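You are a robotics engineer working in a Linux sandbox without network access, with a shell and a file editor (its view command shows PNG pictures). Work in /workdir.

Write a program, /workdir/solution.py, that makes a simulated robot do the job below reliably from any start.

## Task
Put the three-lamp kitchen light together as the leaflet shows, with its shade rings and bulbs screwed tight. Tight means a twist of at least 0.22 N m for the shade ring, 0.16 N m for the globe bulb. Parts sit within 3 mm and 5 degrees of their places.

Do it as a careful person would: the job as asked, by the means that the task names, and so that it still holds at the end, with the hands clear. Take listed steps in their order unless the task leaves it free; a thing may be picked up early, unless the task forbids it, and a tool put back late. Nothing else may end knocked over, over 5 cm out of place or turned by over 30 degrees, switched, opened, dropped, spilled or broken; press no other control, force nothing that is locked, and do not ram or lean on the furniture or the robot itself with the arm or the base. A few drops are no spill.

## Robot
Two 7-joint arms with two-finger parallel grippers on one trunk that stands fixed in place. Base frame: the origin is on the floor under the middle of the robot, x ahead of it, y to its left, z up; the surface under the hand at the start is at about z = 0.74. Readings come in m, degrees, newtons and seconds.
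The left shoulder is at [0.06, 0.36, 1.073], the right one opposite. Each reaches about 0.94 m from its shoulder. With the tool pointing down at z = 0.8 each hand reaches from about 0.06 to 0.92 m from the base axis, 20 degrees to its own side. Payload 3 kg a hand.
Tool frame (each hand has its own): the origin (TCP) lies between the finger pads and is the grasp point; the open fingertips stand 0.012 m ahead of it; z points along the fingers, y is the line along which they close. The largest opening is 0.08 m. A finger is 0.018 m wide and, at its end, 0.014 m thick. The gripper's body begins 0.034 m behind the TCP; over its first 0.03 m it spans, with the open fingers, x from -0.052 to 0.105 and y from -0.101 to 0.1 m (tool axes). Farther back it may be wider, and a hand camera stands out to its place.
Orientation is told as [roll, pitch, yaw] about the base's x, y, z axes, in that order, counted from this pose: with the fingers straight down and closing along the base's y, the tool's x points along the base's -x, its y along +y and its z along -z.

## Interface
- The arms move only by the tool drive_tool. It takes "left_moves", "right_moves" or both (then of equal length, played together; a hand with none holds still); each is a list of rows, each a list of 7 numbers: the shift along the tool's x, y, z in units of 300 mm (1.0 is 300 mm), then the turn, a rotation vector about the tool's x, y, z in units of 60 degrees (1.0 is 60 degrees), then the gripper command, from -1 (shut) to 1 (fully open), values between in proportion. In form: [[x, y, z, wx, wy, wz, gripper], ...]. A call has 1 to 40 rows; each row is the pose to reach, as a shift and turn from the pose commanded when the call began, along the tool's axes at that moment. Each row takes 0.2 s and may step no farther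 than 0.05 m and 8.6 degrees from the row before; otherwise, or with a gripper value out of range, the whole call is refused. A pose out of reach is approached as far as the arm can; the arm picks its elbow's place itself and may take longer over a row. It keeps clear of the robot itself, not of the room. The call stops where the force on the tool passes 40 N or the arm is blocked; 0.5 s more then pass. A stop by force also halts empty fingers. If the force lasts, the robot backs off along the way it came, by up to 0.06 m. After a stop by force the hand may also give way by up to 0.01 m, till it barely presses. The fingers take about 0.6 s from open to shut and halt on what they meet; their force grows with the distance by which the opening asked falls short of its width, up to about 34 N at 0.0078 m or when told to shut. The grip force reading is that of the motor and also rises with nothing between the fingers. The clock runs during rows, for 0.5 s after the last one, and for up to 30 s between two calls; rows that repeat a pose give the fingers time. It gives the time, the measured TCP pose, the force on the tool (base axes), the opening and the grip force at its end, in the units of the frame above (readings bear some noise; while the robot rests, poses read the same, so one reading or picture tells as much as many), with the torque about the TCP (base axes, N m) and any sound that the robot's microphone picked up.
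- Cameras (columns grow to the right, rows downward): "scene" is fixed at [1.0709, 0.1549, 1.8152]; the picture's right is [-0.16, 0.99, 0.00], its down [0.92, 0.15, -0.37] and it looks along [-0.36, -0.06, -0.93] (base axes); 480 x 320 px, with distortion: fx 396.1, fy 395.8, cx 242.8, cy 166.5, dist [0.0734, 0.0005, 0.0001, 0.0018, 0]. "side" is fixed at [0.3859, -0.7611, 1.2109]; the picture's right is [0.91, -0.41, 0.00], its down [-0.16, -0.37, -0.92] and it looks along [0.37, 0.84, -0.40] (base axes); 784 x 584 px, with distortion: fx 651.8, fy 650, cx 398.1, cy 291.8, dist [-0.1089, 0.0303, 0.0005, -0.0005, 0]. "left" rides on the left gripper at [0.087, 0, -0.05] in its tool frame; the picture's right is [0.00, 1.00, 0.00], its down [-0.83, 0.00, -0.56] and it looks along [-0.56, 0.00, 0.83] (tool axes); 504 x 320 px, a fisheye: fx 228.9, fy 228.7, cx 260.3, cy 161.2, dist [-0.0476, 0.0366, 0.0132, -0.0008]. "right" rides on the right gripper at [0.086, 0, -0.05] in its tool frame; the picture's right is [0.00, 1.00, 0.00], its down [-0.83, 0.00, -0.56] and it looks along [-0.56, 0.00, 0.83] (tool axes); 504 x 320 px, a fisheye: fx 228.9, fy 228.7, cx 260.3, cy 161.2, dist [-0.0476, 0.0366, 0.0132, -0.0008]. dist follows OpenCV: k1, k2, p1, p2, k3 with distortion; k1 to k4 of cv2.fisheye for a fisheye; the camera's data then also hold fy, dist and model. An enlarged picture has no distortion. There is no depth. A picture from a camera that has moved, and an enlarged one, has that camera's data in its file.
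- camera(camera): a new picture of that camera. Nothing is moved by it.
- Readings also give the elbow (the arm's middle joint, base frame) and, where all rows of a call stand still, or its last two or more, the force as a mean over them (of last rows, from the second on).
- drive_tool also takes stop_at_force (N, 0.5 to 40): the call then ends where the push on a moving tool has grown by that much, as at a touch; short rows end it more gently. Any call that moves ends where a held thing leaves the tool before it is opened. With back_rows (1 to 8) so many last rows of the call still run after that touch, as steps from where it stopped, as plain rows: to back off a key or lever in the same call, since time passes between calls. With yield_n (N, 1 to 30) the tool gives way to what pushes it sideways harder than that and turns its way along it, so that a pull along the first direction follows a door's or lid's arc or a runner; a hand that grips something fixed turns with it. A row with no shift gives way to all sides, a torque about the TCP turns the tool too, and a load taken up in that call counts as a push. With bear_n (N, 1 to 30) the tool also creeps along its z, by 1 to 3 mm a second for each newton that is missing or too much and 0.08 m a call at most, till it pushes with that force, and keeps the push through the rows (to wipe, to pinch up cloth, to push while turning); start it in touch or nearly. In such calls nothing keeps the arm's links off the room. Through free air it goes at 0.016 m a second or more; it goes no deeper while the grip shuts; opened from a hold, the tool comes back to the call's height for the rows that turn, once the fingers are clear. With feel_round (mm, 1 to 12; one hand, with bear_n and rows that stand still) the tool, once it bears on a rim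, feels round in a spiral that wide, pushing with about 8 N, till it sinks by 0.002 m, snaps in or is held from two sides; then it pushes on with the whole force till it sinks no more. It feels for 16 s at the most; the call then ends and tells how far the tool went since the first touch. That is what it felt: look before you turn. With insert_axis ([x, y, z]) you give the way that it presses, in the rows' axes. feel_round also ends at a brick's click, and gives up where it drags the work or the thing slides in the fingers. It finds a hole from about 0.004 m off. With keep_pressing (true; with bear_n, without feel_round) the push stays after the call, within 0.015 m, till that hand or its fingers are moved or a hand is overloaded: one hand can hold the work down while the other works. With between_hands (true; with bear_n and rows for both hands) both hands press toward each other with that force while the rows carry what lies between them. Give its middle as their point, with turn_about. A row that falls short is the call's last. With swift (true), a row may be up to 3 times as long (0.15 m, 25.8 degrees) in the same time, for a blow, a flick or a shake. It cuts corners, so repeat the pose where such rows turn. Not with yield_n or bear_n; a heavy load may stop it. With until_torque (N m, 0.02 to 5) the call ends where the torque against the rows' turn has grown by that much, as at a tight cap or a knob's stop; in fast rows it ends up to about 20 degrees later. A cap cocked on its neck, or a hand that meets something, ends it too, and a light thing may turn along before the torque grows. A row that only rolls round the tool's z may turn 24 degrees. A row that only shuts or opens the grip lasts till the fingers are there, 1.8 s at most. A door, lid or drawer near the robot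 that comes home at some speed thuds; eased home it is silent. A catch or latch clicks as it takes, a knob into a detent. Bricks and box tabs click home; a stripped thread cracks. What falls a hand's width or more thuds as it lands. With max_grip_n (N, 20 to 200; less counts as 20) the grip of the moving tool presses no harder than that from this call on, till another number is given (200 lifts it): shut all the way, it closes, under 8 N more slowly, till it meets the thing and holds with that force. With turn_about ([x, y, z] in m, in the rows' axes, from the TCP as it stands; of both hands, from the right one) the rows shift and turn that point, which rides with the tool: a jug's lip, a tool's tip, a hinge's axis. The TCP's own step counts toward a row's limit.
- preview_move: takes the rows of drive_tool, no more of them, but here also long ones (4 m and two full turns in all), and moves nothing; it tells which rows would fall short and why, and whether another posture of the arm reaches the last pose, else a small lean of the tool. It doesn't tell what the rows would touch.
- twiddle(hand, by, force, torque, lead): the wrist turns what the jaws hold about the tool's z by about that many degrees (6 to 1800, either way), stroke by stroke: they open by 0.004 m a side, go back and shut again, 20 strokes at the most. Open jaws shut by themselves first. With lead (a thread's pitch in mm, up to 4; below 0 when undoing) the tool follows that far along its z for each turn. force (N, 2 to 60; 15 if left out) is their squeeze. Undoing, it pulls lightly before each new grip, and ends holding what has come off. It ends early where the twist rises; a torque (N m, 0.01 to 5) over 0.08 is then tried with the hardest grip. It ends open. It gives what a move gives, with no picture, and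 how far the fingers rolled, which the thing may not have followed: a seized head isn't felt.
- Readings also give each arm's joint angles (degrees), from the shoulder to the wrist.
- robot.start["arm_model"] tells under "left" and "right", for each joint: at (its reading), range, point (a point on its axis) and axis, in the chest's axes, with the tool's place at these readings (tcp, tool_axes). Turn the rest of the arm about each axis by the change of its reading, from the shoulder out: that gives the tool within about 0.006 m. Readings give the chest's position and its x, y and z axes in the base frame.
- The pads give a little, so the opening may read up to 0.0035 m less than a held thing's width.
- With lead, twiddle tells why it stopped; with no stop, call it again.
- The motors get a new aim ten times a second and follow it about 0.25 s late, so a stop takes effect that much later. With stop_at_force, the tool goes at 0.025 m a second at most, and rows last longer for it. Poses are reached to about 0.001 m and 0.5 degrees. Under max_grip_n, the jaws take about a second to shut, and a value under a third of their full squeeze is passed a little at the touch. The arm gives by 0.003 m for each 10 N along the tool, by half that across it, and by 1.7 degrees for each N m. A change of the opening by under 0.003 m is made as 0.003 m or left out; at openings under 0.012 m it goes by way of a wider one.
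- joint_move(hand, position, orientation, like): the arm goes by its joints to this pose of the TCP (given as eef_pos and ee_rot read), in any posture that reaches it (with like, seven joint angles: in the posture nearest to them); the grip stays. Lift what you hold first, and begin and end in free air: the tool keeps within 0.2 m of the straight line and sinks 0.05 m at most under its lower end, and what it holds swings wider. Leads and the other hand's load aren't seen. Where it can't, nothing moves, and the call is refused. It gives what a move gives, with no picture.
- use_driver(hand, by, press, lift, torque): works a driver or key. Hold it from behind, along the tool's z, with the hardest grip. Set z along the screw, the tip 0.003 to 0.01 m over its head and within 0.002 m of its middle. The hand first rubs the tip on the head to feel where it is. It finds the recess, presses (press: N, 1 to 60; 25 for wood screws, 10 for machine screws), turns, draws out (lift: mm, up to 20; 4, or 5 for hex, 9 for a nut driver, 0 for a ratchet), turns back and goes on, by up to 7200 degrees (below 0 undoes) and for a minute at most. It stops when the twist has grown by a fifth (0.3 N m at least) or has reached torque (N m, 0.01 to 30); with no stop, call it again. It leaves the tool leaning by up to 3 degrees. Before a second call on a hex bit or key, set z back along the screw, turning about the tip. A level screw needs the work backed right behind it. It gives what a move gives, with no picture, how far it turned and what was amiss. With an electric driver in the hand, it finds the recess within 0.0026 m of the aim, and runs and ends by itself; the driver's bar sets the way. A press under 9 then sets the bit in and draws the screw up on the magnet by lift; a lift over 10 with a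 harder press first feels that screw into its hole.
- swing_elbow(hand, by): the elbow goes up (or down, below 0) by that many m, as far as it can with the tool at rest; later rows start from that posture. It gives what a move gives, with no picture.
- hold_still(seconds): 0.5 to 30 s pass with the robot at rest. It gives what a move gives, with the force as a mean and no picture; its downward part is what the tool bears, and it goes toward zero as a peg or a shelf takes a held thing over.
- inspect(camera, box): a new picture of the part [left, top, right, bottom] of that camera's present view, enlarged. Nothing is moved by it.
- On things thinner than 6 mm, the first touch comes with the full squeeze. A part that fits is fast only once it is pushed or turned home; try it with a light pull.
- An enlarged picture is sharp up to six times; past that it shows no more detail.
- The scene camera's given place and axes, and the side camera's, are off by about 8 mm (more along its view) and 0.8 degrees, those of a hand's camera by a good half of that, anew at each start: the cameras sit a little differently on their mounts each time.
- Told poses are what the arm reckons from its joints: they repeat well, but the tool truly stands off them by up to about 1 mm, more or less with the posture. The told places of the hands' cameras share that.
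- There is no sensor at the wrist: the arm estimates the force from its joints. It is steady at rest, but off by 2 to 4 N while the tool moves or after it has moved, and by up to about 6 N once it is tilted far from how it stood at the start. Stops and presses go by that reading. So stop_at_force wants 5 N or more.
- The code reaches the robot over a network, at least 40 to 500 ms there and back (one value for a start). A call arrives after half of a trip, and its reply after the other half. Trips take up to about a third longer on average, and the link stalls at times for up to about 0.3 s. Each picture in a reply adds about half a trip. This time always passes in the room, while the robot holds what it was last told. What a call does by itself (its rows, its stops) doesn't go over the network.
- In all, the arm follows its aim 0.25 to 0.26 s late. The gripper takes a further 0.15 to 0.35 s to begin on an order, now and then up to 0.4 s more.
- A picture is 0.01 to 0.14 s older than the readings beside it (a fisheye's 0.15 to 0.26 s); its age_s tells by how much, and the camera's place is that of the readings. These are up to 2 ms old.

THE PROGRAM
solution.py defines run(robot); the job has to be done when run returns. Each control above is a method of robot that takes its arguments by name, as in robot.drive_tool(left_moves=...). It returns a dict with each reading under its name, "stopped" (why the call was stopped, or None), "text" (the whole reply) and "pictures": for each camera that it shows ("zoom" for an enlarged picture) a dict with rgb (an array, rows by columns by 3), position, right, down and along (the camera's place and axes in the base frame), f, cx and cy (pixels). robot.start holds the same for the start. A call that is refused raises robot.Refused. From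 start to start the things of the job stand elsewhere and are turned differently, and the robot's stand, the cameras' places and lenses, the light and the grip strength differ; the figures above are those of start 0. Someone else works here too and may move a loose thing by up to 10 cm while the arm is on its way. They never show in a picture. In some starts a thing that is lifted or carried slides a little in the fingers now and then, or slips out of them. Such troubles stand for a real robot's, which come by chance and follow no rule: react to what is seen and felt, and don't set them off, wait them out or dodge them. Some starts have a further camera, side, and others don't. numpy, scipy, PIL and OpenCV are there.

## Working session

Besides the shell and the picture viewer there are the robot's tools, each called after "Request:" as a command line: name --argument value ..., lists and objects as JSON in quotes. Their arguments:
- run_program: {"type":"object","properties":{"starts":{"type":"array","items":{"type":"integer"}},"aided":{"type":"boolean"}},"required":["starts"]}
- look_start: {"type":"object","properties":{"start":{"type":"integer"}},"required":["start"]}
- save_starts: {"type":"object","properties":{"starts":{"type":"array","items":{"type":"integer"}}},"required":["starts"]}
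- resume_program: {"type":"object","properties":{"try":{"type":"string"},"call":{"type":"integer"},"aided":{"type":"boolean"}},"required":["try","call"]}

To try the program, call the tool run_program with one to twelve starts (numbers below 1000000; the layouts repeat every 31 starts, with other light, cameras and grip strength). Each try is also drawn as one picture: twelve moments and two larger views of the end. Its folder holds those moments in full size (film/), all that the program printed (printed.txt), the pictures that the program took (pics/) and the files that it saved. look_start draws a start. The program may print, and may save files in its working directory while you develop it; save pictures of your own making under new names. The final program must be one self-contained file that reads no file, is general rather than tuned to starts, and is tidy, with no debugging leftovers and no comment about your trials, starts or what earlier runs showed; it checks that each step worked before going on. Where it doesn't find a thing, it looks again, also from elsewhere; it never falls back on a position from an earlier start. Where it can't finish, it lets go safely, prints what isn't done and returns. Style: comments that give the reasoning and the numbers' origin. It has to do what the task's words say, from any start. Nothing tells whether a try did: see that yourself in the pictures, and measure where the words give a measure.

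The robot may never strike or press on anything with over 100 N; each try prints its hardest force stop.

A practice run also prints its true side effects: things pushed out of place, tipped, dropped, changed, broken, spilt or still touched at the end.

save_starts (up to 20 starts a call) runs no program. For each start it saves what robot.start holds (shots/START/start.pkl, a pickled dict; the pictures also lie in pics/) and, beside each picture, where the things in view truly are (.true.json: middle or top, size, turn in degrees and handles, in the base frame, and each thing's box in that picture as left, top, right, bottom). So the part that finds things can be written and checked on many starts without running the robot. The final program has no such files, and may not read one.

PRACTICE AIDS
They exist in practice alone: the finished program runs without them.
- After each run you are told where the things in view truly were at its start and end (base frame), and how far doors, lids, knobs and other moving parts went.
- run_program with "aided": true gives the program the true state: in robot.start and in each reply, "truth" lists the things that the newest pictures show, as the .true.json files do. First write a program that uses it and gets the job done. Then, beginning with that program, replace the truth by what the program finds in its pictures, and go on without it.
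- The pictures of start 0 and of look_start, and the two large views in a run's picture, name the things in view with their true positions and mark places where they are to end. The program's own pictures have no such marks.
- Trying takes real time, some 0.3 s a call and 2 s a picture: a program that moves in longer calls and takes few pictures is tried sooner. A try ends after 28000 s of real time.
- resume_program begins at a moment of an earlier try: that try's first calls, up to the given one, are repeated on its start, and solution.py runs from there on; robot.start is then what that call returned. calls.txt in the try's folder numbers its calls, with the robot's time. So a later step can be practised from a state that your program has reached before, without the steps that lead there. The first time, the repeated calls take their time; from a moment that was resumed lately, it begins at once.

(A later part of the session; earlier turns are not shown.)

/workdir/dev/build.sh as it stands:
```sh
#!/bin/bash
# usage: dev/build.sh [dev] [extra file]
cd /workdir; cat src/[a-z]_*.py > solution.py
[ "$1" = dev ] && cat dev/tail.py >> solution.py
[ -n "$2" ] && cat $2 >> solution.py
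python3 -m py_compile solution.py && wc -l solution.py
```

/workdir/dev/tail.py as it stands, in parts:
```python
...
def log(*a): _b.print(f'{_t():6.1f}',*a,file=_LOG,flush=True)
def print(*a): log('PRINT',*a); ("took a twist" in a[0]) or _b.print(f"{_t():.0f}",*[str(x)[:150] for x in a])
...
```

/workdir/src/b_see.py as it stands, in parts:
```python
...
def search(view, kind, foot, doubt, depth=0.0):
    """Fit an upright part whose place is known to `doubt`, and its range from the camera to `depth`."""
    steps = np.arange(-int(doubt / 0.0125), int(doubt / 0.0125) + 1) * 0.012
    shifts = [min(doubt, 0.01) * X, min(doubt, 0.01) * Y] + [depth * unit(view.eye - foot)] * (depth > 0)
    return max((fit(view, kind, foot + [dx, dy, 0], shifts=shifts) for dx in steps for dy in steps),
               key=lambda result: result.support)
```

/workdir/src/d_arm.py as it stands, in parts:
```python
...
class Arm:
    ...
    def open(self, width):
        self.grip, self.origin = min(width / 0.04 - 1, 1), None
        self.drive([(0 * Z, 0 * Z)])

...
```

Request:
run_program --starts '[30,116,124,126]' --aided true

```text
start 30: the program ran to its end; ended at 741 s after 393 calls; force stops 0; side effects: none; picture: runs/018_start30/film.png
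truly, at the start (base frame, m): three-lamp light bar middle [0.789, 0.096, 0.793], turned -91.0 degrees; brass sleeve middle [0.61, 0.339, 0.757], turned -96.0 degrees; barn shade middle [0.659, 0.483, 0.757], turned -77.0 degrees; brass sleeve middle [0.621, 0.27, 0.757], turned -93.0 degrees; barn shade middle [0.865, 0.501, 0.757], turned -65.0 degrees; brass sleeve middle [0.649, 0.19, 0.757], turned -71.0 degrees; barn shade middle [0.93, -0.281, 0.757], turned -86.0 degrees; shade ring middle [0.635, 0.11, 0.748], turned -75.0 degrees; globe bulb middle [0.709, -0.226, 0.783], turned -93.0 degrees; shade ring middle [0.597, 0.003, 0.748], turned -79.0 degrees; globe bulb middle [0.705, -0.291, 0.783], turned -93.0 degrees; shade ring middle [0.639, -0.094, 0.748], turned -57.0 degrees; globe bulb middle [0.702, -0.356, 0.783], turned -93.0 degrees; bulb holder card middle [0.705, -0.291, 0.752], turned -93.0 degrees
truly, at the end (base frame, m): three-lamp light bar middle [0.768, 0.149, 0.793], turned -97.0 degrees; brass sleeve middle [0.768, 0.149, 0.811], turned -69.0 degrees; barn shade middle [0.767, 0.15, 0.846], turned -104.0 degrees; brass sleeve middle [0.79, 0.312, 0.811], turned -88.0 degrees; barn shade middle [0.789, 0.313, 0.846], turned -83.0 degrees; brass sleeve middle [0.748, -0.015, 0.811], turned -42.0 degrees; barn shade middle [0.747, -0.015, 0.846], turned -67.0 degrees; shade ring middle [0.768, 0.149, 0.839], turned 79.0 degrees; globe bulb middle [0.789, 0.312, 0.862], turned -25.0 degrees; shade ring middle [0.789, 0.312, 0.839], turned 115.0 degrees; globe bulb middle [0.768, 0.149, 0.862], turned -116.0 degrees; shade ring middle [0.747, -0.015, 0.839], turned 51.0 degrees; globe bulb middle [0.747, -0.015, 0.862], turned -67.0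 degrees; bulb holder card middle [0.705, -0.291, 0.752], turned -93.0 degrees
741 The light is assembled, with rings and bulbs tight.

start 116: the program ran to its end; ended at 797 s after 415 calls; force stops 0; side effects: none; picture: runs/018_start116/film.png
truly, at the start (base frame, m): three-lamp light bar middle [0.782, 0.128, 0.793], turned -94.0 degrees; brass sleeve middle [0.67, 0.345, 0.757], turned -87.0 degrees; barn shade middle [0.647, 0.468, 0.757], turned -98.0 degrees; brass sleeve middle [0.652, 0.242, 0.757], turned -87.0 degrees; barn shade middle [0.88, 0.484, 0.757], turned -86.0 degrees; brass sleeve middle [0.62, 0.176, 0.757], turned -90.0 degrees; barn shade middle [0.846, -0.264, 0.757], turned -103.0 degrees; shade ring middle [0.668, 0.094, 0.748], turned -115.0 degrees; globe bulb middle [0.695, -0.205, 0.783], turned -100.0 degrees; shade ring middle [0.628, 0.014, 0.748], turned -94.0 degrees; globe bulb middle [0.684, -0.269, 0.783], turned -100.0 degrees; shade ring middle [0.645, -0.108, 0.748], turned -67.0 degrees; globe bulb middle [0.672, -0.333, 0.783], turned -100.0 degrees; bulb holder card middle [0.684, -0.269, 0.752], turned -100.0 degrees
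truly, at the end (base frame, m): three-lamp light bar middle [0.795, 0.144, 0.793], turned -105.0 degrees; brass sleeve middle [0.752, -0.015, 0.811], turned -79.0 degrees; barn shade middle [0.795, 0.144, 0.846], turned -121.0 degrees; brass sleeve middle [0.837, 0.303, 0.811], turned -80.0 degrees; barn shade middle [0.836, 0.303, 0.846], turned -102.0 degrees; brass sleeve middle [0.795, 0.144, 0.811], turned -34.0 degrees; barn shade middle [0.752, -0.016, 0.846], turned -121.0 degrees; shade ring middle [0.795, 0.144, 0.839], turned 26.0 degrees; globe bulb middle [0.837, 0.303, 0.862], turned -33.0 degrees; shade ring middle [0.837, 0.303, 0.839], turned 85.0 degrees; globe bulb middle [0.795, 0.144, 0.862], turned -112.0 degrees; shade ring middle [0.753, -0.016, 0.839], turned 65.0 degrees; globe bulb middle [0.753, -0.016, 0.862], turned -79.0 degrees; bulb holder card middle [0.684, -0.269, 0.752], turned -100.0 degrees
797 The light is assembled, with rings and bulbs tight.

start 124: the program ran to its end; ended at 794 s after 410 calls; force stops 0; side effects: none; picture: runs/018_start124/film.png
truly, at the start (base frame, m): three-lamp light bar middle [0.808, 0.13, 0.793], turned -97.0 degrees; brass sleeve middle [0.586, 0.347, 0.757], turned -84.0 degrees; barn shade middle [0.654, 0.502, 0.757], turned -98.0 degrees; brass sleeve middle [0.67, 0.304, 0.757], turned -80.0 degrees; barn shade middle [0.882, 0.467, 0.757], turned -100.0 degrees; brass sleeve middle [0.627, 0.211, 0.757], turned -104.0 degrees; barn shade middle [0.824, -0.265, 0.757], turned -90.0 degrees; shade ring middle [0.643, 0.09, 0.748], turned -109.0 degrees; globe bulb middle [0.683, -0.223, 0.783], turned -98.0 degrees; shade ring middle [0.658, 0.007, 0.748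], turned -90.0 degrees; globe bulb middle [0.674, -0.287, 0.783], turned -98.0 degrees; shade ring middle [0.631, -0.099, 0.748], turned -108.0 degrees; globe bulb middle [0.665, -0.352, 0.783], turned -98.0 degrees; bulb holder card middle [0.674, -0.287, 0.752], turned -98.0 degrees
truly, at the end (base frame, m): three-lamp light bar middle [0.794, 0.142, 0.793], turned -106.0 degrees; brass sleeve middle [0.793, 0.142, 0.811], turned -99.0 degrees; barn shade middle [0.793, 0.142, 0.846], turned -127.0 degrees; brass sleeve middle [0.748, -0.018, 0.811], turned -115.0 degrees; barn shade middle [0.838, 0.302, 0.846], turned -106.0 degrees; brass sleeve middle [0.838, 0.301, 0.811], turned -99.0 degrees; barn shade middle [0.749, -0.017, 0.846], turned -120.0 degrees; shade ring middle [0.794, 0.142, 0.839], turned 65.0 degrees; globe bulb middle [0.838, 0.3, 0.862], turned -30.0 degrees; shade ring middle [0.838, 0.3, 0.839], turned 64.0 degrees; globe bulb middle [0.794, 0.142, 0.862], turned -109.0 degrees; shade ring middle [0.749, -0.017, 0.839], turned 30.0 degrees; globe bulb middle [0.749, -0.017, 0.862], turned -73.0 degrees; bulb holder card middle [0.674, -0.287, 0.752], turned -98.0 degrees
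106 Setback: the sleeve is no longer where it was
794 The light is assembled, with rings and bulbs tight.

start 126: the program ran to its end; ended at 783 s after 418 calls; force stops 0; side effects: none; picture: runs/018_start126/film.png
truly, at the start (base frame, m): three-lamp light bar middle [0.811, 0.134, 0.793], turned -83.0 degrees; brass sleeve middle [0.615, 0.335, 0.757], turned -91.0 degrees; barn shade middle [0.649, 0.462, 0.757], turned -93.0 degrees; brass sleeve middle [0.593, 0.262, 0.757], turned -75.0 degrees; barn shade middle [0.843, 0.493, 0.757], turned -104.0 degrees; brass sleeve middle [0.677, 0.18, 0.757], turned -69.0 degrees; barn shade middle [0.901, -0.269, 0.757], turned -85.0 degrees; shade ring middle [0.678, 0.092, 0.748], turned -87.0 degrees; globe bulb middle [0.667, -0.224, 0.783], turned -79.0 degrees; shade ring middle [0.665, 0.012, 0.748], turned -87.0 degrees; globe bulb middle [0.679, -0.288, 0.783], turned -79.0 degrees; shade ring middle [0.649, -0.101, 0.748], turned -81.0 degrees; globe bulb middle [0.691, -0.352, 0.783], turned -79.0 degrees; bulb holder card middle [0.679, -0.288, 0.752], turned -79.0 degrees
truly, at the end (base frame, m): three-lamp light bar middle [0.77, 0.153, 0.793], turned -98.0 degrees; brass sleeve middle [0.795, 0.316, 0.811], turned -128.0 degrees; barn shade middle [0.77, 0.153, 0.846], turned -118.0 degrees; brass sleeve middle [0.771, 0.152, 0.811], turned -123.0 degrees; barn shade middle [0.794, 0.316, 0.846], turned -118.0 degrees; brass sleeve middle [0.746, -0.011, 0.811], turned -71.0 degrees; barn shade middle [0.746, -0.011, 0.846], turned -65.0 degrees; shade ring middle [0.77, 0.153, 0.839], turned 44.0 degrees; globe bulb middle [0.795, 0.316, 0.862], turned -33.0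 degrees; shade ring middle [0.795, 0.316, 0.839], turned 86.0 degrees; globe bulb middle [0.77, 0.153, 0.862], turned 6.0 degrees; shade ring middle [0.746, -0.01, 0.839], turned 15.0 degrees; globe bulb middle [0.746, -0.01, 0.862], turned -53.0 degrees; bulb holder card middle [0.679, -0.288, 0.752], turned -79.0 degrees
783 The light is assembled, with rings and bulbs tight.
```

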